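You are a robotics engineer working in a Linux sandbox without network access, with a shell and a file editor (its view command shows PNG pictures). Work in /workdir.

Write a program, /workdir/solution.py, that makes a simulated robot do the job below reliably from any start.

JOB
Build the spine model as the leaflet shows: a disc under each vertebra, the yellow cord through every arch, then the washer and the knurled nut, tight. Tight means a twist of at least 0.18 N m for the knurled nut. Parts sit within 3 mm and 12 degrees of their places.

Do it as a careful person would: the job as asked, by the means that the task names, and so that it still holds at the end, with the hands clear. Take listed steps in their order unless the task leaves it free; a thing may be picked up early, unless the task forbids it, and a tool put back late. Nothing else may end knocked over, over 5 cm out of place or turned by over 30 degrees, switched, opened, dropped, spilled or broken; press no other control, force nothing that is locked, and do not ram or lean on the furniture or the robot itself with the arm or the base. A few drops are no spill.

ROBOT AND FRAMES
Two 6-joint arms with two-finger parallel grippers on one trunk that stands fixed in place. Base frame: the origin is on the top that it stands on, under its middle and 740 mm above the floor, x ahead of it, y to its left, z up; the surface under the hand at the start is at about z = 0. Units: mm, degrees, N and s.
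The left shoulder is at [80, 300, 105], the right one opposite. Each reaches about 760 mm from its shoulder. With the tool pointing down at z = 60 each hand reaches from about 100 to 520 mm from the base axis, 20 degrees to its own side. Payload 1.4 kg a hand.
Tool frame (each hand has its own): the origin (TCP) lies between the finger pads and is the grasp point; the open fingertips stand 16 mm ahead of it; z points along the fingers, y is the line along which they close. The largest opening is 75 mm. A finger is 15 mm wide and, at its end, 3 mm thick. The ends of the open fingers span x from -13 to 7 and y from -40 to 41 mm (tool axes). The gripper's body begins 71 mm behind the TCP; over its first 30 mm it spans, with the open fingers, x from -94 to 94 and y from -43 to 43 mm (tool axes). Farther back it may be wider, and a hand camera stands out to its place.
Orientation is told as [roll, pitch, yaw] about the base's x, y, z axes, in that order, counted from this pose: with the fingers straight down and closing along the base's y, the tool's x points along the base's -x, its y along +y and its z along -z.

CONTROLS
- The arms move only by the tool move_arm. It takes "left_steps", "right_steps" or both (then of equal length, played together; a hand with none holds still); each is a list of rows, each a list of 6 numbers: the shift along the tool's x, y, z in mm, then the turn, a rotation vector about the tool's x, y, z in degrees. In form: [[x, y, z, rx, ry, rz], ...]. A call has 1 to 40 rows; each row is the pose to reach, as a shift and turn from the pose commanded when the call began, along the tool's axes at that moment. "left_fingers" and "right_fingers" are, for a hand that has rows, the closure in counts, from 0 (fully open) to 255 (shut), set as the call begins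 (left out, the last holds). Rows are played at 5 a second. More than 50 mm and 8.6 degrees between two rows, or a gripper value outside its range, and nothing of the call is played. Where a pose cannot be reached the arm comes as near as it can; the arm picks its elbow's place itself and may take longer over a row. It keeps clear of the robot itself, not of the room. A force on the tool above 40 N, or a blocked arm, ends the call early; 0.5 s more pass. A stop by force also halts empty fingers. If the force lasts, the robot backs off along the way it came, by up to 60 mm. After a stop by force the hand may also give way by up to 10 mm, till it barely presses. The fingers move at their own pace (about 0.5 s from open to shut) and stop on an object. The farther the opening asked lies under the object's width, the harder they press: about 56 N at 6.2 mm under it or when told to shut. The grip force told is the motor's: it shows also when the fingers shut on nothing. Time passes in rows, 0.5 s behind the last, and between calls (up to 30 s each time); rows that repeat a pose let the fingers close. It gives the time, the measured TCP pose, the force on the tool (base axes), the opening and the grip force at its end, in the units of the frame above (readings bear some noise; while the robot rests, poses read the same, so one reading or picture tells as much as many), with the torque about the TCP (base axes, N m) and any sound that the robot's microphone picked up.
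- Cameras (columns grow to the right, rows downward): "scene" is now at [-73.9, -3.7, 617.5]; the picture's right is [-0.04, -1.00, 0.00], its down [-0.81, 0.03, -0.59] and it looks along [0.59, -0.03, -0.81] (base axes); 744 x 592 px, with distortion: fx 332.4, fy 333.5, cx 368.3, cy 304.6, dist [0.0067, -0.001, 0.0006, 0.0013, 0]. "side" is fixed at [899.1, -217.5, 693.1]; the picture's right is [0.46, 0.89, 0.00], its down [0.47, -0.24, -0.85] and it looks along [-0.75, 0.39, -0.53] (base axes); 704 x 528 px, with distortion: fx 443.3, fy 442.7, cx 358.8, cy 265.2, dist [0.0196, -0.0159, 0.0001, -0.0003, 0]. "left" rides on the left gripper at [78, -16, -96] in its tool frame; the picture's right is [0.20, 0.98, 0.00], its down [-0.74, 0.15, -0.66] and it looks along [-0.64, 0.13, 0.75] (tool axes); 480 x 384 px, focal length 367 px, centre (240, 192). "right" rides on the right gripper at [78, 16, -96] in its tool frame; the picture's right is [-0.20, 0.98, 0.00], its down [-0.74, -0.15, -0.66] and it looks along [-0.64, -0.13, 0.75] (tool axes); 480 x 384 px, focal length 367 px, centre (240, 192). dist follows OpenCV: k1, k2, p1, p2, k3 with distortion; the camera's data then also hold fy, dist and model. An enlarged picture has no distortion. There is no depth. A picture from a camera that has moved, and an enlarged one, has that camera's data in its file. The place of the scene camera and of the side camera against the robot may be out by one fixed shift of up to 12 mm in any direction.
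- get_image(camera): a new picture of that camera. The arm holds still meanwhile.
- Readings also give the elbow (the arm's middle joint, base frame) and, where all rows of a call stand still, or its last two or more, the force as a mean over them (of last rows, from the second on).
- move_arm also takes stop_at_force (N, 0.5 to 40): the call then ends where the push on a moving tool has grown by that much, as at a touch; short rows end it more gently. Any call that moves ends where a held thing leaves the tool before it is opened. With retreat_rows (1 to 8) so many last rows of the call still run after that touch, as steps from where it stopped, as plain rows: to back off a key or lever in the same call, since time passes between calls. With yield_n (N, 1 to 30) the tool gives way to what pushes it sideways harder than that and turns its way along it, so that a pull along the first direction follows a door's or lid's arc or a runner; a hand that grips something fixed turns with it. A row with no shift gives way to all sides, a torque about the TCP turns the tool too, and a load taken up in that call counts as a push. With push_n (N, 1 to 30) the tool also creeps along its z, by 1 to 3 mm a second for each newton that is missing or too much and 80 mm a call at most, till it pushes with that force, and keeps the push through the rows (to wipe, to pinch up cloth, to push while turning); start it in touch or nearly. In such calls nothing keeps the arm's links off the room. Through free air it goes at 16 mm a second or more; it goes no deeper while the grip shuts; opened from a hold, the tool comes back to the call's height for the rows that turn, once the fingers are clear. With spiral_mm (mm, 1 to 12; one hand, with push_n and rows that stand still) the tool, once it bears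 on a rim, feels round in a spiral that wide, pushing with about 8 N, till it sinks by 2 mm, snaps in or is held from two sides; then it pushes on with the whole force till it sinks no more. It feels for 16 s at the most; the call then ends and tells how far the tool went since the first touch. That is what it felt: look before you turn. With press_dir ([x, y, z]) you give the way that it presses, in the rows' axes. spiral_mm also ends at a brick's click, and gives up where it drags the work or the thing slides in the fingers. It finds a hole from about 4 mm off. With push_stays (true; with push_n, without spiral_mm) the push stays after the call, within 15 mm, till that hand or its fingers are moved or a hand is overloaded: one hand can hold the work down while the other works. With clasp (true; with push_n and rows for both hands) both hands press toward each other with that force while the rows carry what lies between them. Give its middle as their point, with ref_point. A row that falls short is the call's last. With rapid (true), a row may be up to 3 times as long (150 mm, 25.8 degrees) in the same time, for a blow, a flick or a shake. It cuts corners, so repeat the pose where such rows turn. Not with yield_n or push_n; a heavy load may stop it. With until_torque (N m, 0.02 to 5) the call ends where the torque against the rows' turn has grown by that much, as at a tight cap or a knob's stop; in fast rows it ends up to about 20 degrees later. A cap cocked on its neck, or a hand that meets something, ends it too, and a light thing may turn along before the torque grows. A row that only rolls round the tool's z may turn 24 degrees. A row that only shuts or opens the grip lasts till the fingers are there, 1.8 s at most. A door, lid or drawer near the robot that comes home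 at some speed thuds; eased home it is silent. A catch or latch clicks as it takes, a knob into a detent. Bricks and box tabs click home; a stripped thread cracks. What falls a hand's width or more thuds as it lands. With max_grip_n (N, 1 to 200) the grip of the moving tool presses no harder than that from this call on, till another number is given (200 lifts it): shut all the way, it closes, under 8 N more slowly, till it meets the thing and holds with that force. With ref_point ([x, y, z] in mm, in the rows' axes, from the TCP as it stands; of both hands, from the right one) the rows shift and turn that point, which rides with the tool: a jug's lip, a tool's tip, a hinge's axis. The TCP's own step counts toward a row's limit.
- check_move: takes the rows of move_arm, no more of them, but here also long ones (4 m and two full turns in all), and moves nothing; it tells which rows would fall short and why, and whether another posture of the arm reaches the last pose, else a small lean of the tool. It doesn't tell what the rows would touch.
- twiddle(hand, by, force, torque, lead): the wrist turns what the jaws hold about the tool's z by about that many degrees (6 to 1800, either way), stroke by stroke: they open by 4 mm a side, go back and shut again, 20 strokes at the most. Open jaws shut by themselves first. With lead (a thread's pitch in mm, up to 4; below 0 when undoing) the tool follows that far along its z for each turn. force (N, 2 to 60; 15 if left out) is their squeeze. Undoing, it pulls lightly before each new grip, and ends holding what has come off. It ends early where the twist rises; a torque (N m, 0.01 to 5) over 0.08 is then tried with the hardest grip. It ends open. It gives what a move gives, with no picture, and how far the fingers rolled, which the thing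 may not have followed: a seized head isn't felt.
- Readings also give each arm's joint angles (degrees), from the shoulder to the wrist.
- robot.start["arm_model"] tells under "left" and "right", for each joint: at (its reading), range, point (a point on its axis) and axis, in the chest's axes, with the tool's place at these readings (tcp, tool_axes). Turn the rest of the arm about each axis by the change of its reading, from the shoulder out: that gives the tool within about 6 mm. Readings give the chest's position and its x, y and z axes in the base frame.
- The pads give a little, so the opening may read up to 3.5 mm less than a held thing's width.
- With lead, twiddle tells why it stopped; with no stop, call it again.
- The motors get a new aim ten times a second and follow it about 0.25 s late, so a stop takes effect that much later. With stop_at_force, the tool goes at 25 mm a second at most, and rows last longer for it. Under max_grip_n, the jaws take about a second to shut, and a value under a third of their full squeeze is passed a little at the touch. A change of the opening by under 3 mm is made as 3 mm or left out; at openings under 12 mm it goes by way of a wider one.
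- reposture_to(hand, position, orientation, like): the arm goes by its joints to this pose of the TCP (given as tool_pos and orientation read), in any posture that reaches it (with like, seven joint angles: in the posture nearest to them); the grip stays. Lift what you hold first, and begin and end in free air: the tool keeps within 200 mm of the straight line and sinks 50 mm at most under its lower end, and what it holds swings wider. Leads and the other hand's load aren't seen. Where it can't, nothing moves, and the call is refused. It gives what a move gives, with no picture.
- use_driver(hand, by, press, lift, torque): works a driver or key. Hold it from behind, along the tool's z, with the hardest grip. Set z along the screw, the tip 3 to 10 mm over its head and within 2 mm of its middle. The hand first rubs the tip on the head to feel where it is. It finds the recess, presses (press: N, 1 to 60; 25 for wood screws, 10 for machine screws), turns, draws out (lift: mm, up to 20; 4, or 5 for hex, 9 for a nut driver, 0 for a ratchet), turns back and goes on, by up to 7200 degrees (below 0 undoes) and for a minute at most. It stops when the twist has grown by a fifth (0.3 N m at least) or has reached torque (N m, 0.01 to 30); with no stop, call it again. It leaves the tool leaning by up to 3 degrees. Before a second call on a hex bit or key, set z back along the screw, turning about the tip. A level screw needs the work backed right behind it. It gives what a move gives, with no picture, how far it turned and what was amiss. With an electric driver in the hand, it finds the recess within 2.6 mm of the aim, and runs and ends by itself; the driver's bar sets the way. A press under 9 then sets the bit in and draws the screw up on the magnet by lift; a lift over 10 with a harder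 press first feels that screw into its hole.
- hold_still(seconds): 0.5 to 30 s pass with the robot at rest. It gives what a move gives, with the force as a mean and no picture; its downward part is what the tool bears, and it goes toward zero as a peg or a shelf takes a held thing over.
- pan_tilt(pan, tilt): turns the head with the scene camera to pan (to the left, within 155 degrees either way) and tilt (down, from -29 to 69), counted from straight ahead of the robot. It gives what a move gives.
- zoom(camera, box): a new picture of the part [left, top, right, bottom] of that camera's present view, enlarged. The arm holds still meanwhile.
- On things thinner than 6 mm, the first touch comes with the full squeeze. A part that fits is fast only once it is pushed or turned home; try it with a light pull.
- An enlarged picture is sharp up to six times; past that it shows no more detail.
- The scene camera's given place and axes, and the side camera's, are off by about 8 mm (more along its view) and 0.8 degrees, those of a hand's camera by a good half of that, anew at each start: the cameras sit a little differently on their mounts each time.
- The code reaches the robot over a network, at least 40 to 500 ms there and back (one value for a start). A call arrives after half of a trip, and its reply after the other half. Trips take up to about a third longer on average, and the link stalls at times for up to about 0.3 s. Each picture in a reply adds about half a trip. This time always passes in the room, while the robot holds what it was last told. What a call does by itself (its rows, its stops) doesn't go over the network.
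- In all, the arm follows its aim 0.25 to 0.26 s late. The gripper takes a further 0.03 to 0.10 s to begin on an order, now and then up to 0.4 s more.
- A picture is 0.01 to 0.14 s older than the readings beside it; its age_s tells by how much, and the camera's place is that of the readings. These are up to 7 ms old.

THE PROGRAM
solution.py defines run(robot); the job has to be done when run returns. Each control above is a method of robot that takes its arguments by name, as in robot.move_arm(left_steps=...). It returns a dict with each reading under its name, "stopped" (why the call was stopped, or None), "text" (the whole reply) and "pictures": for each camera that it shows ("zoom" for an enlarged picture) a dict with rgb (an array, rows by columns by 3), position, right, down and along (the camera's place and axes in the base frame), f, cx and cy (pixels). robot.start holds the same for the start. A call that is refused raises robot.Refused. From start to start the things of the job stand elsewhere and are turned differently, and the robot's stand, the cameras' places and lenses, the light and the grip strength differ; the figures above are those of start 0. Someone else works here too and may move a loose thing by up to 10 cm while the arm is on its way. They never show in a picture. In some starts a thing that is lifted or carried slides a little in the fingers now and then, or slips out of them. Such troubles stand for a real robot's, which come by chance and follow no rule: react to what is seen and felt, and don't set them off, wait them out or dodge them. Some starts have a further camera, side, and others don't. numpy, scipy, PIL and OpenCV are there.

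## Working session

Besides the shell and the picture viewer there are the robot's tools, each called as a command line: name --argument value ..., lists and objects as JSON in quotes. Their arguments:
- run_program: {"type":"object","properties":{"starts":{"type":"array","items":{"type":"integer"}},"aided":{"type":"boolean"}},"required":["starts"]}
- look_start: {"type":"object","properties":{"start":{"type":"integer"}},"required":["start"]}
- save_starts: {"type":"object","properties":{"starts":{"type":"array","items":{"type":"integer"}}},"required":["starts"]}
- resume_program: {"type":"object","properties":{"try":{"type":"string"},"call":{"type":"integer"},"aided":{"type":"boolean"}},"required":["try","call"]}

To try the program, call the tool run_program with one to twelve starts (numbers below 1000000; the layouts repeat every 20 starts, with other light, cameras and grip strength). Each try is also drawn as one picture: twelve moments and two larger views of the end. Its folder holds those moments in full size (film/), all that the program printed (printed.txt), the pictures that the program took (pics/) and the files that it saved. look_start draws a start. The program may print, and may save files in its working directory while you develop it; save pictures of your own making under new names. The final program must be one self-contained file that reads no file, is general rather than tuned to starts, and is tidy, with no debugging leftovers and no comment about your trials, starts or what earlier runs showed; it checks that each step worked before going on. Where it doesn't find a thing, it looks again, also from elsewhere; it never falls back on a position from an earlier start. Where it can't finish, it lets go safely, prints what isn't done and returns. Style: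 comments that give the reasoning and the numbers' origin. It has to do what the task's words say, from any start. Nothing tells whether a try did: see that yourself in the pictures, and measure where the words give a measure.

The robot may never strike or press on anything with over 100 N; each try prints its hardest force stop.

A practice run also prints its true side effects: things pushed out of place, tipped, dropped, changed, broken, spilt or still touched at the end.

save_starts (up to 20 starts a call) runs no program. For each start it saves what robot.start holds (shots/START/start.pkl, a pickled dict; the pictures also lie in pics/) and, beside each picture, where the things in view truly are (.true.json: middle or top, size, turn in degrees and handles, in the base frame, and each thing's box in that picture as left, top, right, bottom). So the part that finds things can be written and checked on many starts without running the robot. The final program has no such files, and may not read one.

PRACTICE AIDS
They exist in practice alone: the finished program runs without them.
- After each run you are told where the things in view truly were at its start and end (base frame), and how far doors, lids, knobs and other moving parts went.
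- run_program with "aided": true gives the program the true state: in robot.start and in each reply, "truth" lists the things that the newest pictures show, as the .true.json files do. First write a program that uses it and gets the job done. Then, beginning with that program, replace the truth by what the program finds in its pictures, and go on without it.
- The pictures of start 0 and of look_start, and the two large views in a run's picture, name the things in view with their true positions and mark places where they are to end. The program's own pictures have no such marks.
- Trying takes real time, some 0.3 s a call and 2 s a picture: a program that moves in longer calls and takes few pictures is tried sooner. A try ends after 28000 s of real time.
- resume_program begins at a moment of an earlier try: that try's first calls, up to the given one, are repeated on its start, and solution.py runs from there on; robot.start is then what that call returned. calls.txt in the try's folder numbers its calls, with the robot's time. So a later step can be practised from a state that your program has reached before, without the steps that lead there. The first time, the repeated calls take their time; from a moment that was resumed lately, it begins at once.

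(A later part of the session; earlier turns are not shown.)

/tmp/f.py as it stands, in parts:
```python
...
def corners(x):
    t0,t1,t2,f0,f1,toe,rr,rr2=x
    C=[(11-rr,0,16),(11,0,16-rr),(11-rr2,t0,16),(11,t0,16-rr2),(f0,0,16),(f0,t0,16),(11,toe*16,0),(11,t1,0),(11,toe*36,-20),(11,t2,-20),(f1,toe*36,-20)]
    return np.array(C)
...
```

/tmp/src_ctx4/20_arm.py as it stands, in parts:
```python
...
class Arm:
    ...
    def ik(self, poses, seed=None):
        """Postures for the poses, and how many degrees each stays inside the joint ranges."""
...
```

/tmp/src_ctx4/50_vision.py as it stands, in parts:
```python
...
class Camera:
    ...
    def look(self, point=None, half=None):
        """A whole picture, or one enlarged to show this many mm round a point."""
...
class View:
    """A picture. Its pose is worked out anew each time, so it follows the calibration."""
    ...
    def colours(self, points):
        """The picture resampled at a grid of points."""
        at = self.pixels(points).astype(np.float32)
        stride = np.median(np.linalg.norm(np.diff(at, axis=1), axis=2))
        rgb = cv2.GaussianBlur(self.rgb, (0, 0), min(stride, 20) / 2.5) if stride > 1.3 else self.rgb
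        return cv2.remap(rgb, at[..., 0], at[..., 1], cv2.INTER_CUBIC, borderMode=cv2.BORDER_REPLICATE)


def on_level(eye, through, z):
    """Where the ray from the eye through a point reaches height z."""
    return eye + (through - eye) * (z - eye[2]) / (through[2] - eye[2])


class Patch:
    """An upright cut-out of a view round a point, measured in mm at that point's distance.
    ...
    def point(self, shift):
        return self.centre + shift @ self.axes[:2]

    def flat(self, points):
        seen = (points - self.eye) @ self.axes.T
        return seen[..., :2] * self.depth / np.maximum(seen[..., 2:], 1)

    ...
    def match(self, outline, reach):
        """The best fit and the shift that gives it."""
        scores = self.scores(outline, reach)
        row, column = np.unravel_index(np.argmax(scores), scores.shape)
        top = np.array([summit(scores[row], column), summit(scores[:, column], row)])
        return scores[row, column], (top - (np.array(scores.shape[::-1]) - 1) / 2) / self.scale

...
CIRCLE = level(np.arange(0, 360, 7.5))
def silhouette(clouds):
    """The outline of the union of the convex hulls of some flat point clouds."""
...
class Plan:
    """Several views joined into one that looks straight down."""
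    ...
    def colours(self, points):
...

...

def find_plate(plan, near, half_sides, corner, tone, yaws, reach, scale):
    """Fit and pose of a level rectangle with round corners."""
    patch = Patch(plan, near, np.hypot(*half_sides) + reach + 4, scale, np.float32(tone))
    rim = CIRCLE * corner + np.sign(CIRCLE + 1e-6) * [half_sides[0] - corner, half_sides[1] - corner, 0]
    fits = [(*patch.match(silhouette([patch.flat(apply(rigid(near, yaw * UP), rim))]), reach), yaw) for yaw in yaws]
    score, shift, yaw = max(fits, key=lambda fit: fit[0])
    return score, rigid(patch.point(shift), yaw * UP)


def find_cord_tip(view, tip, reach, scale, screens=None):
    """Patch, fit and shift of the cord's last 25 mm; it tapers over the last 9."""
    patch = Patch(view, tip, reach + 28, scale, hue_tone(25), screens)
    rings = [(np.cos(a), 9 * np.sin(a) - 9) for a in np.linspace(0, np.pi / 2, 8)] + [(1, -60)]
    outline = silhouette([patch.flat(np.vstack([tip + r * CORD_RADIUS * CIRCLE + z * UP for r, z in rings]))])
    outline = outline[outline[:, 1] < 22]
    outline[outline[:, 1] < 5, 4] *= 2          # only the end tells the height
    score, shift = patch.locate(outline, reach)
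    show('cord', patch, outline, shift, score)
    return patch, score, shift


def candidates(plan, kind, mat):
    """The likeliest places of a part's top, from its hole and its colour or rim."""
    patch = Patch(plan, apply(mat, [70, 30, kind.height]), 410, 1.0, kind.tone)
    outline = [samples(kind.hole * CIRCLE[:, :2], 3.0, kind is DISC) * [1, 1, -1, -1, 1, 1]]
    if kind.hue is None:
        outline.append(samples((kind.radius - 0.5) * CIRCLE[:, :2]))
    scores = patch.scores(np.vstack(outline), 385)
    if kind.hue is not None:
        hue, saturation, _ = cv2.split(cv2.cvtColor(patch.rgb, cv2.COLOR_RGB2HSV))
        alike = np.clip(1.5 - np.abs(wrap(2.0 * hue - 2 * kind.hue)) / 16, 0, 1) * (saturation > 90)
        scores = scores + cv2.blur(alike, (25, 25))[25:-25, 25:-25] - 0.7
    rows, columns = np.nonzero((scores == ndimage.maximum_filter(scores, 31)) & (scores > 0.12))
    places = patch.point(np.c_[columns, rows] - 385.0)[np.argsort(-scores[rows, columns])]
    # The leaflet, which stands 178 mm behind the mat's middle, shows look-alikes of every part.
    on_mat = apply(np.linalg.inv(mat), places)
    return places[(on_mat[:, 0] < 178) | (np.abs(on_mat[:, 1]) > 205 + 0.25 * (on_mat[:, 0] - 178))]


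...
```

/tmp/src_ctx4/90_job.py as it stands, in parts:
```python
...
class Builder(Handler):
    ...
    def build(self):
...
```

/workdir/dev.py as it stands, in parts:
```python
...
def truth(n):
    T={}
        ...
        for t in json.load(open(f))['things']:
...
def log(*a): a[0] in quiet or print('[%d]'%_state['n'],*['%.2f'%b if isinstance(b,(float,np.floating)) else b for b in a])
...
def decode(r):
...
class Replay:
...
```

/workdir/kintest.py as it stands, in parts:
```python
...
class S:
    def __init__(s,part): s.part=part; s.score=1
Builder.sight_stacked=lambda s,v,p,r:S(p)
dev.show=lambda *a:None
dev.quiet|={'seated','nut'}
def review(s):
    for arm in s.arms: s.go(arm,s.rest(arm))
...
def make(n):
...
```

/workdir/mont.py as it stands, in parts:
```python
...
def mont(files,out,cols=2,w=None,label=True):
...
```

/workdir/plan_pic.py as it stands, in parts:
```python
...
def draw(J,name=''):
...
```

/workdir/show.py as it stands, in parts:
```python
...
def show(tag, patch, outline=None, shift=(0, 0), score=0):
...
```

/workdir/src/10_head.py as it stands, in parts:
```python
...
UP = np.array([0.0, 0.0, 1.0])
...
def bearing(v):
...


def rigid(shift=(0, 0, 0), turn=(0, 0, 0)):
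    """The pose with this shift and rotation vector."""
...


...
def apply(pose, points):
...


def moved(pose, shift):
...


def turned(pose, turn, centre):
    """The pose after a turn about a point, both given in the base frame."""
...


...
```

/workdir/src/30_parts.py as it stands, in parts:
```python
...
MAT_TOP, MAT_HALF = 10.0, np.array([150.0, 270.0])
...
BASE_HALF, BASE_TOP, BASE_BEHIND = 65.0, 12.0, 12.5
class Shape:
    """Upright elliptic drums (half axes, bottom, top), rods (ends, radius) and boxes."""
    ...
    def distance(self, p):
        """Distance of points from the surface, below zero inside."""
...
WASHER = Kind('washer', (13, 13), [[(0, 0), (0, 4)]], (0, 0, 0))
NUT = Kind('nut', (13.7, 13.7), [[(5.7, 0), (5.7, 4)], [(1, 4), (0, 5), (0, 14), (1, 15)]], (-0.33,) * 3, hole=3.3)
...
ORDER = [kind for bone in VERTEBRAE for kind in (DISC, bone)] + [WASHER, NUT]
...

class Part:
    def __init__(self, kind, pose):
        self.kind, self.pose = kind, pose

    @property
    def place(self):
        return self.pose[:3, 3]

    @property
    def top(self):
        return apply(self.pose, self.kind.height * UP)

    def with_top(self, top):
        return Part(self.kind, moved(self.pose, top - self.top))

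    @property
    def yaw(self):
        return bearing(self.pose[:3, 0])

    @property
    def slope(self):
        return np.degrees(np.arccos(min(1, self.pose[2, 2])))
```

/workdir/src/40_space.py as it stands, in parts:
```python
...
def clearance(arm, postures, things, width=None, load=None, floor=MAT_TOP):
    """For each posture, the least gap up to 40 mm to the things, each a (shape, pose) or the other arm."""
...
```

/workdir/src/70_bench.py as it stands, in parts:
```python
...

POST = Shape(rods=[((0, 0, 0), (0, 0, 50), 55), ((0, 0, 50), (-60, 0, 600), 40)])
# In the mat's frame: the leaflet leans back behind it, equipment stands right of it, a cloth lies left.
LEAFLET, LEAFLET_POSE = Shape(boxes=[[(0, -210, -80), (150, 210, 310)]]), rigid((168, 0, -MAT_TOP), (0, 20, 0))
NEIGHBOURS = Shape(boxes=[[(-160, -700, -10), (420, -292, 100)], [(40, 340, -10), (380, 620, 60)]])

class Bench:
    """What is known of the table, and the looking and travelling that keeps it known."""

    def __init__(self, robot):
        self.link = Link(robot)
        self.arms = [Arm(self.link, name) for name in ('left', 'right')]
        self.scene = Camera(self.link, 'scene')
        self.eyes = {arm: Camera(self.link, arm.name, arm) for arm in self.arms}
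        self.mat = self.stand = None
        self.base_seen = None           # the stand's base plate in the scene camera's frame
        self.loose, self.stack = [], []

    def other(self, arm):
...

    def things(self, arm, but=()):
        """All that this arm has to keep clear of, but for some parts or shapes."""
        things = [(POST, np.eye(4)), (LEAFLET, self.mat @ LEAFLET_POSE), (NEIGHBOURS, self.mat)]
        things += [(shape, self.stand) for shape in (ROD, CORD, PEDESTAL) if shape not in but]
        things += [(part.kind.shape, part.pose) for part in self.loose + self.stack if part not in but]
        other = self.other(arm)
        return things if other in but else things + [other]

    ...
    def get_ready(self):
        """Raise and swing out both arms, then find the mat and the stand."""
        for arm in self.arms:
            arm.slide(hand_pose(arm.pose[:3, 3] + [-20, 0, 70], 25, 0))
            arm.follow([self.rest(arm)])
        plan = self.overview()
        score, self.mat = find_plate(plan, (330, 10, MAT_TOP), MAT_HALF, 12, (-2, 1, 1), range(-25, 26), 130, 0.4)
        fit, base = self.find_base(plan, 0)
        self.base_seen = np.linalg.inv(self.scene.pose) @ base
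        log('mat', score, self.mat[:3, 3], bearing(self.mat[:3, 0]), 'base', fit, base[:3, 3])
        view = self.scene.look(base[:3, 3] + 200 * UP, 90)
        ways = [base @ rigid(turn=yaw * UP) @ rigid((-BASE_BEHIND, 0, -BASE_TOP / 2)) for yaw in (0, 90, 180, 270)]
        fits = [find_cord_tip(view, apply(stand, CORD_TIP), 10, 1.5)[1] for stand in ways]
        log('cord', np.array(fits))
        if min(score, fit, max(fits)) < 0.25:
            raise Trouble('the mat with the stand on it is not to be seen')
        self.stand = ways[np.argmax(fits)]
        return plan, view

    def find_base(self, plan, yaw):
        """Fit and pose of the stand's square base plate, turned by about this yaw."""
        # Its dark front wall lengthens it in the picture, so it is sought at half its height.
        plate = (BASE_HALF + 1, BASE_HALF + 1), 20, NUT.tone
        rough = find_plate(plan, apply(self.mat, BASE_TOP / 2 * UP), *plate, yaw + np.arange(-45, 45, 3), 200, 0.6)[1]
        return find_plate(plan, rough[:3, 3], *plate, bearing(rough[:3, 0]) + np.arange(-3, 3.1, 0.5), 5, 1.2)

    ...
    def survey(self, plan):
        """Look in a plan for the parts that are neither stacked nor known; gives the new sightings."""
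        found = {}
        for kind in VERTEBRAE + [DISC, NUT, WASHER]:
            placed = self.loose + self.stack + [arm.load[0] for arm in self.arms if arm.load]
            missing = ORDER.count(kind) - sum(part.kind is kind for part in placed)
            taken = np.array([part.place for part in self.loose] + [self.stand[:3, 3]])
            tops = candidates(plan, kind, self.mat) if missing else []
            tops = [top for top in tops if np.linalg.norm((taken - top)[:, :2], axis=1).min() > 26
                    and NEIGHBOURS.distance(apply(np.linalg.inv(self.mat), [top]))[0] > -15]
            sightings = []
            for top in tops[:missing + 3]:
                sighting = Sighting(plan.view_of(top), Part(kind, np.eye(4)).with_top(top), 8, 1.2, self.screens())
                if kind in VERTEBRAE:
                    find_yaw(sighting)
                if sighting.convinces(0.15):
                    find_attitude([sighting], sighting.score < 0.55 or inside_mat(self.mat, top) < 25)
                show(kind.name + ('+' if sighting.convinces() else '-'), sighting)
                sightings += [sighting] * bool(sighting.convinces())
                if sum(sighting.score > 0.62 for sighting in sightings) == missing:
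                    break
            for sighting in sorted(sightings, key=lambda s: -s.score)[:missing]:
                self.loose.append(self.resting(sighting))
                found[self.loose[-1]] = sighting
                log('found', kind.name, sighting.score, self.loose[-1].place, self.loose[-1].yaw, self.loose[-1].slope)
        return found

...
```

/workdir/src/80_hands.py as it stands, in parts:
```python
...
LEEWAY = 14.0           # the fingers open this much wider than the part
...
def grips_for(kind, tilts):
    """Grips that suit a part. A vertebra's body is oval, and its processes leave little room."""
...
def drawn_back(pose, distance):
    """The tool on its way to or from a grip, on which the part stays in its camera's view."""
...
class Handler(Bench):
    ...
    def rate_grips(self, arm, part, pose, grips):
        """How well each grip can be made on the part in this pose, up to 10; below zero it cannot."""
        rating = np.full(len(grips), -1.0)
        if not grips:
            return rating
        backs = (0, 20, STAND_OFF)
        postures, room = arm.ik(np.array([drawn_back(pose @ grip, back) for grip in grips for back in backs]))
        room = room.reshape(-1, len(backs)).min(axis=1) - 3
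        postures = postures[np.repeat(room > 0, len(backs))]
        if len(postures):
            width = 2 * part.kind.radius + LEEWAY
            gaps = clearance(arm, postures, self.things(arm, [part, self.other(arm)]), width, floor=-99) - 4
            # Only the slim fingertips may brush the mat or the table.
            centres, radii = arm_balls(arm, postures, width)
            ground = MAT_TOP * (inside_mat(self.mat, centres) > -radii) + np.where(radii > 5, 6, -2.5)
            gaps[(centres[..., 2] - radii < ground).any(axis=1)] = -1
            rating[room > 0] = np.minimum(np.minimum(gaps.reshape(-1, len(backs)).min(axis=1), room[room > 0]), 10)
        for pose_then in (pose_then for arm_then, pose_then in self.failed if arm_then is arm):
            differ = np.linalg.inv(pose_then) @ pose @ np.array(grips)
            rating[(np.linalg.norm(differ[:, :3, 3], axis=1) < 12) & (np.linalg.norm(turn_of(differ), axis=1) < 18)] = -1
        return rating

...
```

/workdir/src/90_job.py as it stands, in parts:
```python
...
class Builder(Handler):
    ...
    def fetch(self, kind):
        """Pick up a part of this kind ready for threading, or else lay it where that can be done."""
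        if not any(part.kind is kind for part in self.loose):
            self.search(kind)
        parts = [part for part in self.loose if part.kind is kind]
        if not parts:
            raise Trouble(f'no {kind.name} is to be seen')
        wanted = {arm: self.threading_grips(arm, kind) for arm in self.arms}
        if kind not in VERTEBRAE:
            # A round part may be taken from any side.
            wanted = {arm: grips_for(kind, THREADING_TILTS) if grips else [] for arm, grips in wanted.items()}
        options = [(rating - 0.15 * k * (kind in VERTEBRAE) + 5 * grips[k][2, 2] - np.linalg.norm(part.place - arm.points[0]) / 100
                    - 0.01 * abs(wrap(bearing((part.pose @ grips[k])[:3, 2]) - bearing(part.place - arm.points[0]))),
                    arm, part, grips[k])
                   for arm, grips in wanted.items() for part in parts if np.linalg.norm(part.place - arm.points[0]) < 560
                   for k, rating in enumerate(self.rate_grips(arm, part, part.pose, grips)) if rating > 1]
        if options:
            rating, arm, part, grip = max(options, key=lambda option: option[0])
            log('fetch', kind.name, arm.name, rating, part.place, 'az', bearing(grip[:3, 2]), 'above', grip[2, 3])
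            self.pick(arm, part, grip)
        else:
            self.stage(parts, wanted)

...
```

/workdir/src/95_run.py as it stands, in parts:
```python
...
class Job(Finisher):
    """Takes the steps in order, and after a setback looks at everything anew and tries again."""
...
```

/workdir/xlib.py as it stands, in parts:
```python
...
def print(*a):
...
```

View /tmp/a.png

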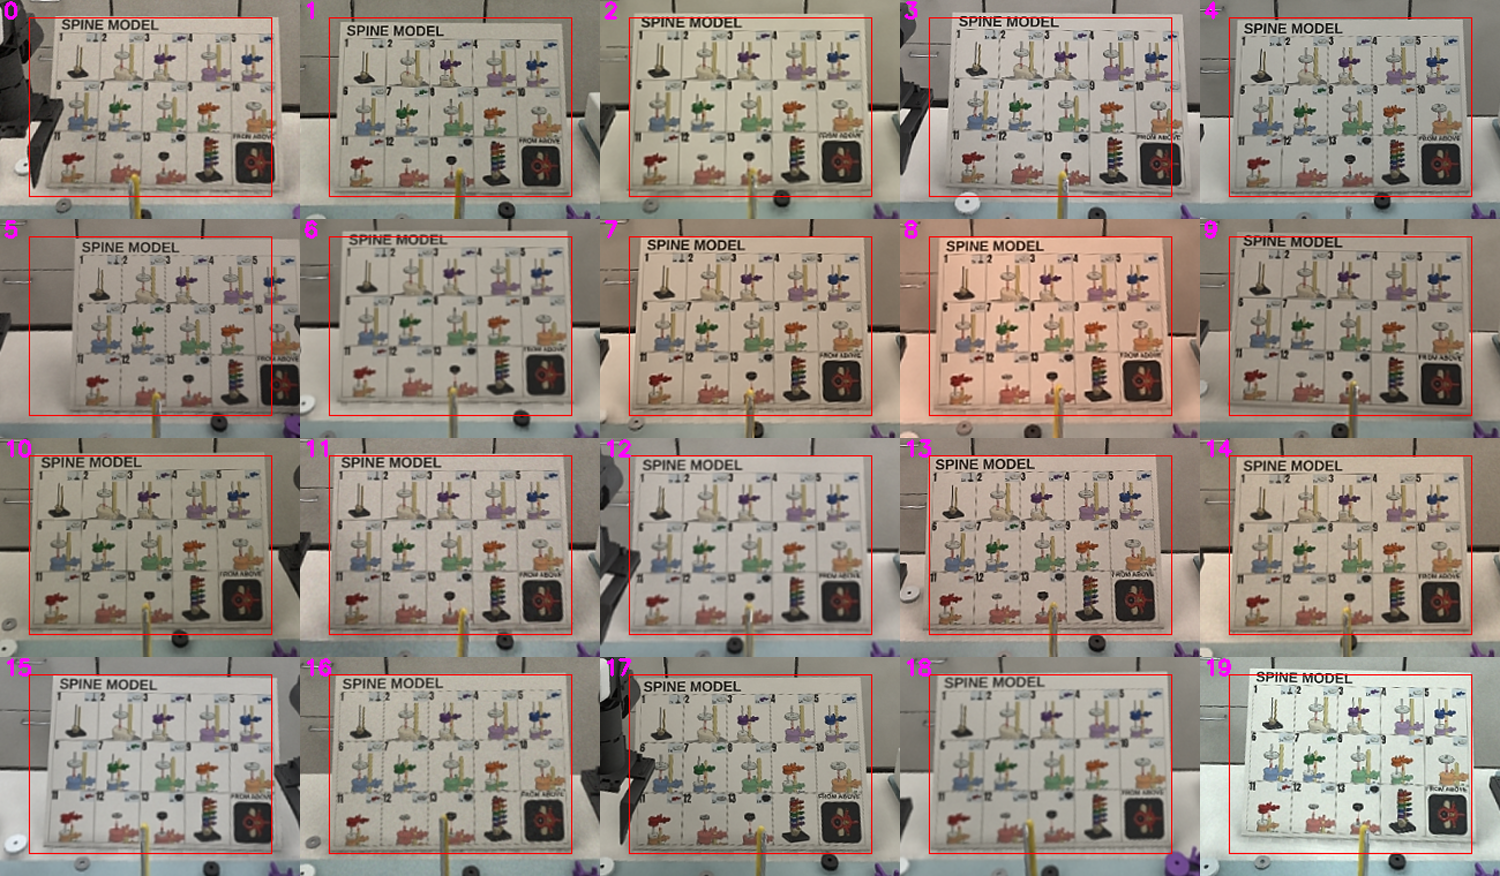

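```bash
cd /workdir && cat > /tmp/t.py <<'E'
import sys; sys.path.insert(0,'/workdir')
from kintest import *
def rounded(half_sides, corner):
    return CIRCLE * corner + np.sign(CIRCLE + 1e-6) * [half_sides[0] - corner, half_sides[1] - corner, 0]
def find_leaflet(view, pose, lean):
    sheet = rigid(turn=(0, lean - 90, 0))
    square = apply(pose @ sheet, rounded((36, 36), 11) + [60, -162, 0])
    spot = square.mean(axis=0)
    patch = Patch(view, spot, 150, 0.6, NUT.tone)
    score, shift = patch.match(silhouette([patch.flat(square)]), (100, 40))
    found = on_level(patch.eye, patch.point(shift), spot[2])
    pose = moved(pose, found - spot)
    patch = Patch(view, apply(pose @ sheet, [155, 0, 0]), 280, 0.6, WASHER.tone)
    board = rounded((155, 203), 1) + [158, 0, 0]
    poses = [turned(pose, yaw * UP, found) for yaw in np.arange(-8, 8.1, .5)]
    sc=[patch.match(silhouette([patch.flat(apply(p @ sheet, board))]), 4)[0] for p in poses]
    return score, max(sc), poses[np.argmax(sc)]
ims=[]
for n in range(20):
    J=make(n); v=View(J.scene,J.link.robot.start['pictures']['scene'])
    s,s2,p=find_leaflet(v,J.mat@rigid((175,0,-10)),20)
    r=np.linalg.inv(J.mat)@p; print(n,'%.2f %.2f'%(s,s2),r[:2,3].round(),'%.1f'%bearing(r[:3,0]),end=' | ')
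    u,w=np.meshgrid(np.arange(260,-260,-2.),np.arange(340,-40,-2.))
    im=v.colours(apply(p@rigid((0,0,0),(0,20,0)),np.dstack([0*u,u,w])))[:,:,::-1].copy()
    ims.append(im)
m=cv2.resize(np.mean(ims,axis=0).astype(np.uint8),None,fx=4,fy=4,interpolation=cv2.INTER_CUBIC)
cv2.rectangle(m,((260-203)*2,(340-313)*2),((260+203)*2,(340-3)*2),(0,0,255),1); cv2.imwrite('/tmp/a.png',m)
E
python3 /tmp/t.py
```

```text
0 0.84 0.44 [175. -19.] -0.5 | 1 0.73 0.36 [160.   7.] 1.5 | 2 0.89 0.64 [176.   4.] -0.5 | 3 0.90 0.65 [174. -27.] -1.5 | 4 0.86 0.49 [165.   5.] 1.5 | 5 0.72 0.37 [163. -60.] 1.0 | 6 0.83 0.68 [190.  -6.] -0.5 | 7 0.83 0.47 [178.   4.] -1.5 | 8 0.79 0.41 [172.   2.] 1.0 | 9 0.91 0.58 [177.   7.] -3.5 | 10 0.86 0.64 [175.   3.] -0.0 | 11 0.83 0.54 [173.   3.] -0.5 | 12 0.87 0.46 [175.   6.] -1.5 | 13 0.88 0.50 [177.  16.] -1.0 | 14 0.84 0.45 [174.   7.] -1.5 | 15 0.78 0.42 [170. -14.] -1.5 | 16 0.82 0.60 [170.   0.] 0.5 | 17 0.85 0.51 [163.   6.] 1.5 | 18 0.90 0.66 [175.  -0.] 0.0 | 19 0.79 0.49 [196.  -8.] -4.0 | 
```

View /tmp/a.png

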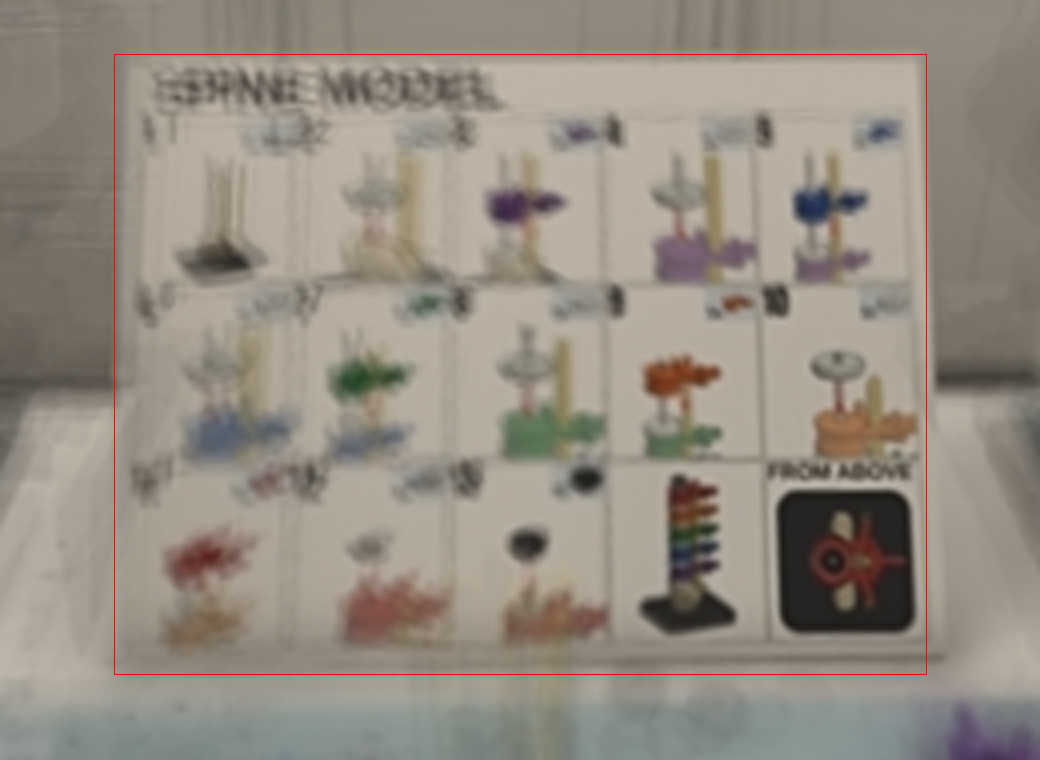

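```bash
cd /workdir && sed -i 's/rounded((36, 36), 11) + \[60, -162, 0\]/rounded((38, 35), 11) + [60, -165, 0]/; s/rounded((155, 203), 1) + \[158, 0, 0\]/rounded((HH, 210), 1) + [HH+8, 0, 0]/; s/rigid((175,0,-10)),20)/rigid((175,0,-10)),LEAN)/; s/(0,20,0)/(0,LEAN,0)/; s/^ims=\[\]/ims=[]; LEAN=25; HH=155/; s/(260-203)\*2,(340-313)\*2/(260-210)*2,(340-8-2*HH)*2/; s/(260+203)\*2,(340-3)\*2/(260+210)*2,(340-8)*2/' /tmp/t.py && python3 /tmp/t.py && cat > /tmp/t2.py <<'E'
import sys; sys.path.insert(0,'/workdir')
from dev import *
import dev
dev.quiet|={'mat','cord'}
ims=[cv2.imread('/tmp/a.png')]
for n in (0,2,4,7,10,12,13,14):
    r=Replay(f'010_start{n}'); J=Job(r)
    views=[View(J.scene,decode(c[2])['pictures']['zoom']) for c in r.calls[:14] if c[0]=='zoom'][:6]
    plan=Plan(views); mat=find_plate(plan,(330,10,MAT_TOP),MAT_HALF,12,(-2,1,1),range(-25,26),130,0.4)[1]
    ys=np.arange(-250,-380,-1.); x,y=np.meshgrid(np.arange(380,-170,-2.),ys,indexing='ij')
    im=plan.colours(apply(mat,np.dstack([x,y,0*x-4]))); ims.append(cv2.resize(im[:,:,::-1],(260,760)))
    t=next(t for t in truth(n) if 'muscle' in t['name']); print('\n',n,apply(np.linalg.inv(mat),t['centre'])[1]+55,end=' ')
    L=np.log(im[(x[:,0]>160)&(x[:,0]<330)]+12.)
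    for tone in ((-2,1,1),(-1,0,0),(-2,.5,.5)):
        prof=np.median(L@tone,axis=0); prof=prof-ndimage.median_filter(prof,41,mode='nearest'); print(ys[np.argmax(prof)],'%.2f'%prof.max(),end=' ')
cv2.imwrite('/tmp/a.png',cv2.resize(np.hstack(ims),None,fx=.5,fy=.5,interpolation=cv2.INTER_AREA))
E
python3 /tmp/t2.py
```

```text
0 0.71 0.40 [169. -16.] -0.0 | 1 0.61 0.26 [152.  10.] 2.0 | 2 0.82 0.60 [173.   7.] -0.5 | 3 0.81 0.65 [172. -24.] -2.0 | 4 0.74 0.41 [158.   8.] 2.5 | 5 0.59 0.39 [155. -57.] 1.0 | 6 0.74 0.52 [189.  -2.] -1.5 | 7 0.71 0.34 [162.   5.] 3.0 | 8 0.72 0.39 [162.   3.] 3.0 | 9 0.86 0.48 [174.  11.] -4.0 | 10 0.79 0.55 [174.   6.] -1.0 | 11 0.75 0.43 [173.   6.] -1.5 | 12 0.78 0.43 [159.   7.] 2.5 | 13 0.81 0.42 [163.  17.] 2.5 | 14 0.74 0.39 [158.   8.] 2.5 | 15 0.66 0.34 [158. -12.] 1.5 | 16 0.75 0.47 [169.   3.] -0.5 | 17 0.76 0.42 [154.   8.] 3.0 | 18 0.81 0.56 [173.   2.] -0.5 | 19 0.66 0.42 [185.  -6.] -1.5 | 
 0 -264.44182503988225 -304.0 0.03 -303.0 0.31 -306.0 0.38 
 2 -317.1777289473733 -340.0 0.03 -346.0 0.26 -345.0 0.29 
 4 -313.01999976793854 -318.0 0.27 -354.0 0.65 -353.0 0.70 
 7 -283.05415415127226 -295.0 0.01 -292.0 0.12 -292.0 0.13 
 10 -266.19550835892124 -289.0 0.09 -295.0 0.27 -295.0 0.32 
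 12 -146.02154959278695 -291.0 0.01 -286.0 0.05 -286.0 0.04 
 13 -251.84926176381504 -285.0 0.22 -317.0 0.30 -317.0 0.32 
 14 -310.7545039919716 -340.0 0.07 -341.0 0.25 -339.0 0.36 
```

View /tmp/a.png

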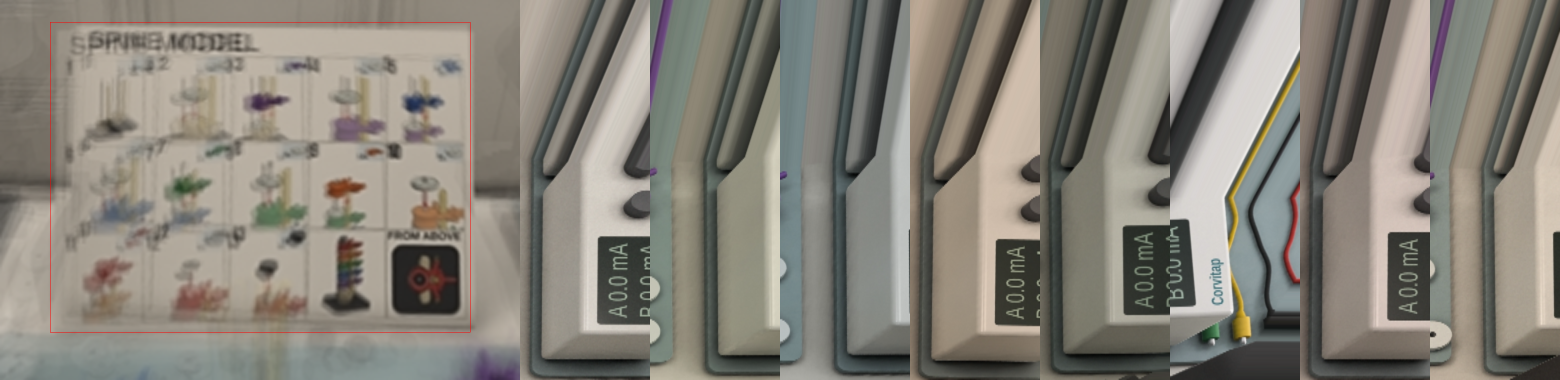

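```bash
cd /workdir && cat > ed.py <<'E'
def sub(f,a,b,n=1):
    f='/workdir/src/'+f if not f.startswith('/') else f
    s=open(f).read(); assert s.count(a)>=1,(f,a); open(f,'w').write(s.replace(a,b) if n==0 else s.replace(a,b,n))
E
python3 - <<'E'
from ed import sub
sub('50_vision.py','''def find_plate(plan, near, half_sides, corner, tone, yaws, reach, scale):
    """Fit and pose of a level rectangle with round corners."""
    patch = Patch(plan, near, np.hypot(*half_sides) + reach + 4, scale, np.float32(tone))
    rim = CIRCLE * corner + np.sign(CIRCLE + 1e-6) * [half_sides[0] - corner, half_sides[1] - corner, 0]
''','''def rounded(half_sides, corner):
    """The rim of a rectangle with round corners."""
    return CIRCLE * corner + np.sign(CIRCLE + 1e-6) * [half_sides[0] - corner, half_sides[1] - corner, 0]


def find_plate(plan, near, rim, tone, yaws, reach, scale):
    """Fit and pose of a level plate."""
    patch = Patch(plan, near, np.linalg.norm(rim.max(axis=0)) + reach + 4, scale, np.float32(tone))
''')
sub('50_vision.py','''def find_cord_tip(''','''def find_leaflet(view, near):
    """The leaflet's pose, from the black square of its last picture."""
    square = apply(near @ rigid(turn=(0, LEAFLET_LEAN - 90, 0)), rounded((36, 36), 11) + [60, -162, 0])
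    patch = Patch(view, square.mean(axis=0), 160, 0.6, NUT.tone)
    score, shift = patch.match(silhouette([patch.flat(square)]), (110, 25))
    show('leaflet', patch, silhouette([patch.flat(square)]), shift, score)
    return moved(near, (score > 0.4) * (on_level(patch.eye, patch.point(shift), patch.centre[2]) - patch.centre))


def find_equipment(plan, mat):
    """The pose of the equipment right of the mat, from the dark line along its foot."""
    across = np.arange(-MAT_HALF[1] - 90, -MAT_HALF[1] + 10)
    grid = np.dstack(np.meshgrid(np.arange(-120, 300, 2.0), across, 0.0, indexing='ij'))
    light = np.median(np.log(plan.colours(apply(mat, grid))[..., 0] + 12.0), axis=0)
    dip = (np.minimum(np.roll(light, 12), np.roll(light, -12)) - light)[12:-12]
    return mat @ rigid((0, across[12 + np.nonzero(dip >= dip.max() - abs(dip.max()) / 4)[0][-1]], 0))


def find_cord_tip(''')
sub('50_vision.py','''def candidates(plan, kind, mat):''','''def candidates(plan, kind, mat, leaflet):''')
sub('50_vision.py','''    # The leaflet, which stands 178 mm behind the mat's middle, shows look-alikes of every part.
    on_mat = apply(np.linalg.inv(mat), places)
    return places[(on_mat[:, 0] < 178) | (np.abs(on_mat[:, 1]) > 205 + 0.25 * (on_mat[:, 0] - 178))]
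''','''    # The leaflet shows look-alikes of every part; in the plan it fans out behind its foot.
    behind, beside, _ = apply(np.linalg.inv(leaflet), places).T
    return places[(behind < 3) | (np.abs(beside) > 205 + 0.25 * behind)]
''')
sub('30_parts.py','''

class Part:''','''
# What stands round the job. Leaflet and equipment have their origins at the foot of the
# side that faces the mat; the cloth is given in the mat's frame, the post in the robot's.
LEAFLET_LEAN = 20.0
LEAFLET = Shape(boxes=[[(-6, -210, -80), (60, 210, 320)]])
EQUIPMENT = Shape(boxes=[[(-170, -400, -10), (420, 0, 100)]])
CLOTH = Shape(boxes=[[(40, 340, -10), (380, 620, 60)]])
POST = Shape(rods=[((0, 0, 0), (0, 0, 50), 55), ((0, 0, 50), (-60, 0, 600), 40)])


class Part:''')
s=open('src/70_bench.py').read(); i=s.index('POST = Shape'); j=s.index('class Bench'); open('src/70_bench.py','w').write(s[:i]+s[j:])
sub('70_bench.py','self.mat = self.stand = None','self.mat = self.stand = None\n        self.leaflet = self.equipment = None    # in the mat\'s frame')
sub('70_bench.py','''        things = [(POST, np.eye(4)), (LEAFLET, self.mat @ LEAFLET_POSE), (NEIGHBOURS, self.mat)]
''','''        things = [(POST, np.eye(4)), (CLOTH, self.mat), (EQUIPMENT, self.mat @ self.equipment),
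                  (LEAFLET, self.mat @ self.leaflet @ rigid(turn=(0, LEAFLET_LEAN, 0)))]
''')
sub('70_bench.py','MAT_HALF, 12, (-2, 1, 1), range(-25, 26), 130, 0.4)\n','''rounded(MAT_HALF, 12), (-2, 1, 1), range(-25, 26), 130, 0.4)
        behind = self.mat @ rigid((MAT_HALF[0] + 25, 0, -MAT_TOP))
        self.leaflet = np.linalg.inv(self.mat) @ find_leaflet(self.scene.look(apply(behind, [20, -160, 55]), 130), behind)
        self.equipment = np.linalg.inv(self.mat) @ find_equipment(plan, self.mat)
        log('round', self.leaflet[:3, 3], self.equipment[1, 3])
''')
sub('70_bench.py','plate = (BASE_HALF + 1, BASE_HALF + 1), 20, NUT.tone','plate = rounded((BASE_HALF + 1, BASE_HALF + 1), 20), NUT.tone')
sub('70_bench.py','candidates(plan, kind, self.mat)','candidates(plan, kind, self.mat, self.mat @ self.leaflet)')
sub('70_bench.py','NEIGHBOURS.distance(apply(np.linalg.inv(self.mat), [top]))[0] > -15','EQUIPMENT.distance(apply(np.linalg.inv(self.mat @ self.equipment), [top]))[0] > -5')
sub('/workdir/kintest.py','MAT_HALF,12,(-2,1,1),range(-25,26),130,0.4)[1]\n','''rounded(MAT_HALF,12),(-2,1,1),range(-25,26),130,0.4)[1]
    J.leaflet=np.linalg.inv(J.mat)@find_leaflet(plan.views[0],J.mat@rigid((175,0,-10)))
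    J.found=(np.linalg.inv(J.mat)@find_equipment(plan,J.mat))[1,3]
    J.equipment=rigid((0,apply(np.linalg.inv(J.mat),next(t for t in truth(n) if 'muscle' in t['name'])['centre'])[1]+55,0))
    J.true=J.equipment[1,3]
    if abs(J.found-J.true)<25: J.equipment[1,3]=J.found
''')
E
python3 - <<'E'
from kintest import *
ims=[]
for n in range(20):
    J=make(n); print(n,'%.0f %.0f'%(J.true,J.found),J.leaflet[:2,3].round(),end=' | ')
    v=View(J.scene,J.link.robot.start['pictures']['scene'])
    x,y=np.meshgrid(np.arange(300,-120,-1.5),np.arange(-240,-390,-1.),indexing='ij')
    im=v.colours(apply(J.mat,np.dstack([x,y,0*x])))[:,:,::-1].copy(); im[::6,int(-240-J.found)]=(0,0,255); ims.append(im)
mont(ims,'/tmp/a.png',10,150)
E
```

```text
0 -327 -325 [173. -19.] | 1 -306 -290 [164.   7.] | 2 -320 -308 [175.   4.] | 3 -334 -338 [170. -27.] | 4 -312 -303 [170.   6.] | 5 -336 -331 [165. -60.] | 6 -314 -311 [189.  -6.] | 7 -339 -318 [174.   4.] | 8 -300 -298 [174.   2.] | 9 -306 -307 [167.   6.] | 10 -313 -308 [175.   3.] | 11 -306 -309 [172.   3.] | 12 -321 -303 [170.   6.] | 13 -298 -307 [174.  16.] | 14 -311 -303 [169.   6.] | 15 -322 -321 [165. -14.] | 16 -302 -295 [171.   0.] | 17 -282 -303 [167.   7.] | 18 -298 -307 [175.  -0.] | 19 -335 -318 [185.  -9.] | 
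```

View /tmp/a.png

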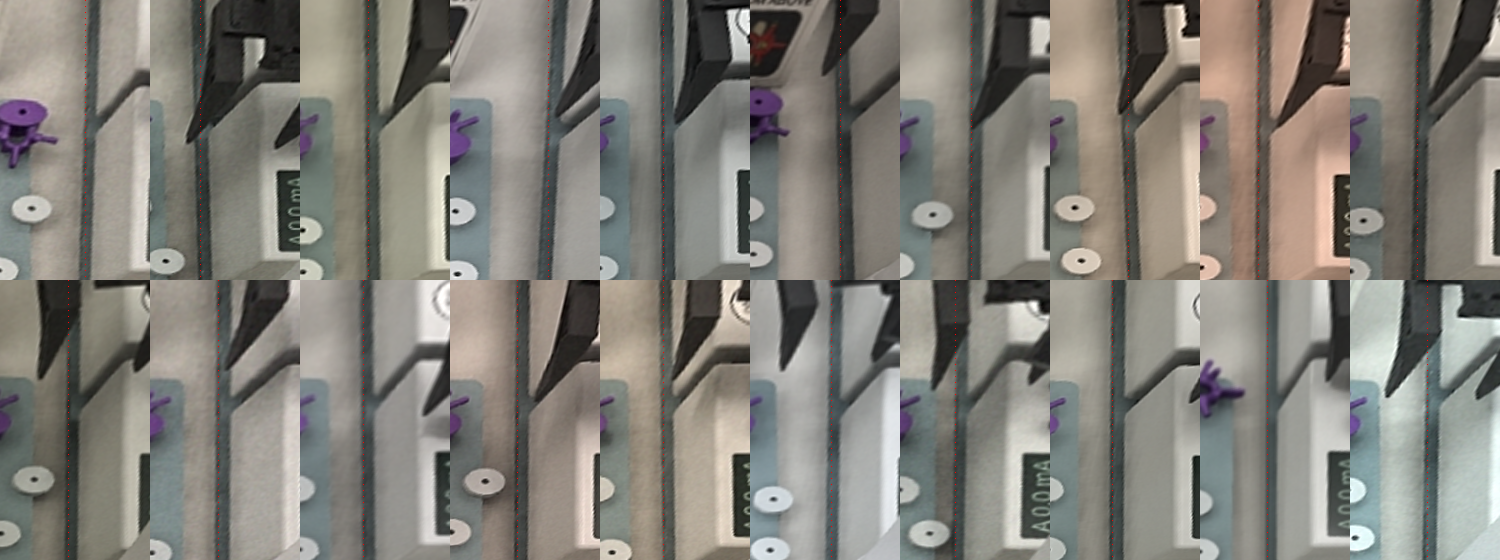

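```bash
cd /workdir && python3 - <<'E'
from ed import sub
sub('30_parts.py','EQUIPMENT = Shape(boxes=[[(-170, -400, -10), (420, 0, 100)]])','EQUIPMENT = Shape(boxes=[[(-170, -400, -10), (420, -5, 100)]])')
sub('/workdir/kintest.py','    if abs(J.found-J.true)<25: J.equipment[1,3]=J.found\n','    J.equipment[1,3]=J.found; J.mat=J.mat@rigid((0,J.true-J.found+9,0))\n')
sub('/workdir/kintest.py',"Builder.sight_stacked=lambda s,v,p,r:S(p)\n","Builder.sight_stacked=lambda s,v,p,r:S(p)\nFinisher.sight_nut=lambda s,a:None\ndev.quiet|={'steady','swing'}\n")
sub('80_hands.py','''        for pose_then in (''','''        # Stretched out, the arm sags and follows badly, so that is a last resort.
        rating = np.minimum(rating, max(0.5, (575 - np.linalg.norm(pose[:3, 3] - arm.points[0])) / 3))
        for pose_then in (''')
sub('90_job.py',' for part in parts if np.linalg.norm(part.place - arm.points[0]) < 560\n',' for part in parts\n')
E
cat > kt <<'E'
#!/bin/bash
export OMP_NUM_THREADS=1 OPENBLAS_NUM_THREADS=1
timeout 560 python3 kintest.py 0 1 2 3 4 5 6 7 8 9 > /tmp/k0.txt 2>&1 &
timeout 560 python3 kintest.py 10 11 12 13 14 15 16 17 18 19 > /tmp/k1.txt 2>&1; wait
cat /tmp/k0.txt /tmp/k1.txt | sed -E 's/^\[0\] //; s/ vertebra//; s/^(stage [a-z]+ [a-z]).*/\1/; s/ stand \[.*//' | uniq | tr '\n' ';' | sed 's/==/\n/g'
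E
chmod +x kt; ./kt
```

```text
 layout 0;TROUBLE no hand can get at the purple;FAILED no hand can get at the purple;cpu 37;
 layout 1;stage green l;stage orange l;cpu 12;
 layout 2;stage orange l;cpu 12;
 layout 3;cpu 12;
 layout 4;stage purple r;stage blue l;stage orange l;stage red l;TROUBLE no hand can get at the nut;FAILED no hand can get at the nut;cpu 24;
 layout 5;stage purple r;stage nut r;cpu 16;
 layout 6;cpu 11;
 layout 7;cpu 12;
 layout 8;stage orange l;cpu 11;
 layout 9;stage orange l;TROUBLE no hand can get at the disc;FAILED no hand can get at the disc;cpu 11;
 layout 10;stage orange l;TROUBLE no hand can get at the washer;FAILED no hand can get at the washer;cpu 14;
 layout 11;stage green l;cpu 18;
 layout 12;stage orange l;cpu 12;
 layout 13;TROUBLE no hand can get at the disc;FAILED no hand can get at the disc;cpu 11;
 layout 14;stage orange l;cpu 11;
 layout 15;cpu 11;
 layout 16;stage purple r;stage disc r;TROUBLE no hand can get at the washer;FAILED no hand can get at the washer;cpu 14;
 layout 17;stage green l;stage orange l;cpu 14;
 layout 18;TROUBLE no hand can get at the purple;FAILED no hand can get at the purple;cpu 15;
 layout 19;stage orange l;cpu 12;
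```

```bash
cd /workdir && cat > why.py <<'E'
from kintest import *
import kintest
from plan_pic import draw
dev.quiet|={'TROUBLE','stage'}
def why(J):
    kind=ORDER[len(J.stack)]
    for part in [p for p in J.loose if p.kind is kind]:
        print(' ',kind.name,'mat xy',apply(np.linalg.inv(J.mat),part.place).round(),'yaw',round(part.yaw),'leaflet',J.leaflet[:2,3].round(),'eq',round(J.equipment[1,3]))
        arm=min(J.arms,key=lambda a:np.linalg.norm(part.place-a.points[0]))
        grips=grips_for(kind,(0,15,30,45)); r=J.rate_grips(arm,part,part.pose,grips); out=[]
        names={id(v):k for k,v in vars(dev).items() if isinstance(v,Shape)}|{id(k.shape):k.name for k in ORDER}
        for g in grips:
            q,room=arm.ik(np.array([drawn_back(part.pose@g,b) for b in (0,20,50)]))
            if room.min()<-90: continue
            gaps=[(clearance(arm,q,[t],2*kind.radius+LEEWAY,floor=-99).min(),names[id(t[0])]) for t in J.things(arm,[part,J.other(arm)])]
            out.append((min(room.min()-3,min(gaps)[0]-4),'tilt %.0f az %.0f room %.0f gap %.0f %s'%(np.degrees(np.arccos(-g[2,2])),bearing((part.pose@g)[:3,1])-90,room.min(),*min(gaps))))
        print('   best rating %.1f'%r.max(),[o[1] for o in sorted(out,reverse=True)[:2]])
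if __name__=='__main__':
  ims=[]
  Job.persist=lambda s,step,tries:step()
  for n in map(int,sys.argv[1:]):
    J=kintest.J=make(n)
    try: J.build()
    except Trouble as e: print(n,e); why(J); ims.append(draw(J,str(n)))
  mont(ims,'/tmp/a.png',4,380)
E
python3 why.py 0 4 9 10 13 16 18
```

```text
0 no hand can get at the purple vertebra
  purple vertebra mat xy [ 126. -260.    1.] yaw -179 leaflet [173. -19.] eq -325
   best rating 10.0 ['tilt 45 az -19 room 54 gap 20 EQUIPMENT', 'tilt 45 az -14 room 53 gap 17 EQUIPMENT']/workdir/why.py:16: RuntimeWarning: invalid value encountered in arccos
  out.append((min(room.min()-3,min(gaps)[0]-4),'tilt %.0f az %.0f room %.0f gap %.0f %s'%(np.degrees(np.arccos(-g[2,2])),bearing((part.pose@g)[:3,1])-90,room.min(),*min(gaps))))
Traceback (most recent call last):
  File "/workdir/why.py", line 23, in <module>
    try: J.build()
         ~~~~~~~^^
  File "/workdir/src/95_run.py", line 42, in build
    self.persist(lambda: len(self.stack) > count or self.add(kind), 8)
    ~~~~~~~~~~~~^^^^^^^^^^^^^^^^^^^^^^^^^^^^^^^^^^^^^^^^^^^^^^^^^^^^^^
  File "/workdir/why.py", line 20, in <lambda>
    Job.persist=lambda s,step,tries:step()
                                    ~~~~^^
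  File "/workdir/src/95_run.py", line 42, in <lambda>
    self.persist(lambda: len(self.stack) > count or self.add(kind), 8)
                                                    ~~~~~~~~^^^^^^
  File "/workdir/src/90_job.py", line 227, in add
    self.fetch(kind)
    ~~~~~~~~~~^^^^^^
  File "/workdir/src/90_job.py", line 61, in fetch
    self.stage(parts, wanted)
    ~~~~~~~~~~^^^^^^^^^^^^^^^
  File "/workdir/src/90_job.py", line 82, in stage
    raise Trouble(f'no hand can get at the {parts[0].kind.name}')
dev.Trouble: no hand can get at the purple vertebra

During handling of the above exception, another exception occurred:

Traceback (most recent call last):
  File "/workdir/why.py", line 24, in <module>
    except Trouble as e: print(n,e); why(J); ims.append(draw(J,str(n)))
                                                        ~~~~^^^^^^^^^^
  File "/workdir/plan_pic.py", line 8, in draw
    L=[(LEAFLET,J.mat@LEAFLET_POSE,(200,200,200)),(NEIGHBOURS,J.mat,(120,180,200)),(PEDESTAL,J.stand,(60,60,60))]+[(p.kind.shape,p.pose,col[p.kind.name.split()[0]]) for p in J.loose]
                      ^^^^^^^^^^^^
NameError: name 'LEAFLET_POSE' is not defined. Did you mean: 'LEAFLET_LEAN'?
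```

View /tmp/a.png

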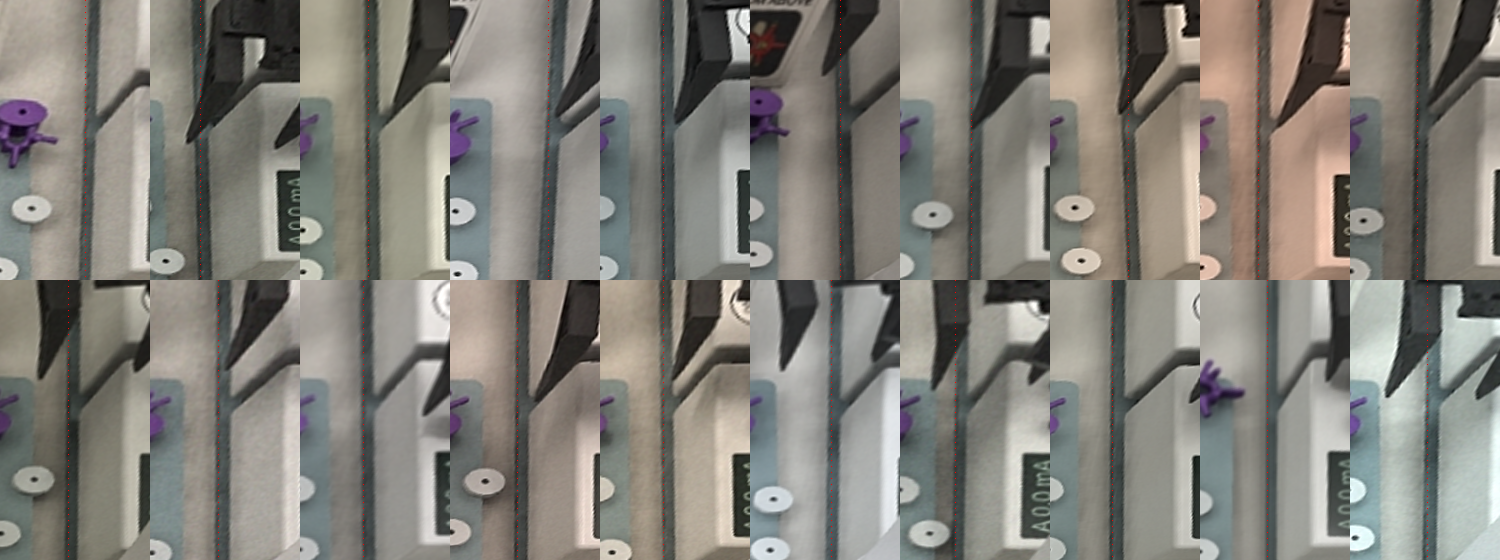

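```bash
cd /workdir && sed -i 's/(LEAFLET,J.mat@LEAFLET_POSE,(200,200,200)),(NEIGHBOURS,J.mat,(120,180,200))/(LEAFLET,J.mat@J.leaflet,(200,200,200)),(CLOTH,J.mat,(200,120,80)),(EQUIPMENT,J.mat@J.equipment,(120,180,200))/' plan_pic.py && python3 why.py 4 9 10 13 16 18 2>&1 | grep -v -e Warn -e 'out.append'
```

```text
4 no hand can get at the nut
  nut mat xy [163. -53.   0.] yaw -56 leaflet [170.   6.] eq -303
   best rating -1.0 ['tilt 45 az 4 room 65 gap 0 LEAFLET', 'tilt 45 az -6 room 58 gap -0 LEAFLET']
9 no hand can get at the disc
  disc mat xy [211. 265. -10.] yaw -151 leaflet [167.   6.] eq -307
   best rating -1.0 ['tilt 45 az -21 room 65 gap -3 LEAFLET', 'tilt 45 az -1 room 61 gap -4 LEAFLET']
10 no hand can get at the washer
  washer mat xy [186. 239. -10.] yaw 146 leaflet [175.   3.] eq -308
   best rating -1.0 ['tilt 45 az -34 room 66 gap 1 LEAFLET', 'tilt 45 az -24 room 68 gap -1 LEAFLET']
13 no hand can get at the disc
  disc mat xy [280. 263. -10.] yaw -158 leaflet [174.  16.] eq -307
   best rating -1.0 ['tilt 45 az -28 room 65 gap -14 LEAFLET', 'tilt 45 az -8 room 73 gap -14 LEAFLET']
16 no hand can get at the washer
  washer mat xy [192. 232. -10.] yaw -9 leaflet [171.   0.] eq -295
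   best rating -1.0 ['tilt 45 az -39 room 63 gap -3 LEAFLET', 'tilt 45 az -29 room 72 gap -6 LEAFLET']
18 no hand can get at the purple vertebra
  purple vertebra mat xy [ 107. -215.    0.] yaw -98 leaflet [175.  -0.] eq -307
   best rating 7.1 ['tilt nan az -248 room 11 gap 11 EQUIPMENT', 'tilt 0 az -253 room 10 gap 10 EQUIPMENT']
```

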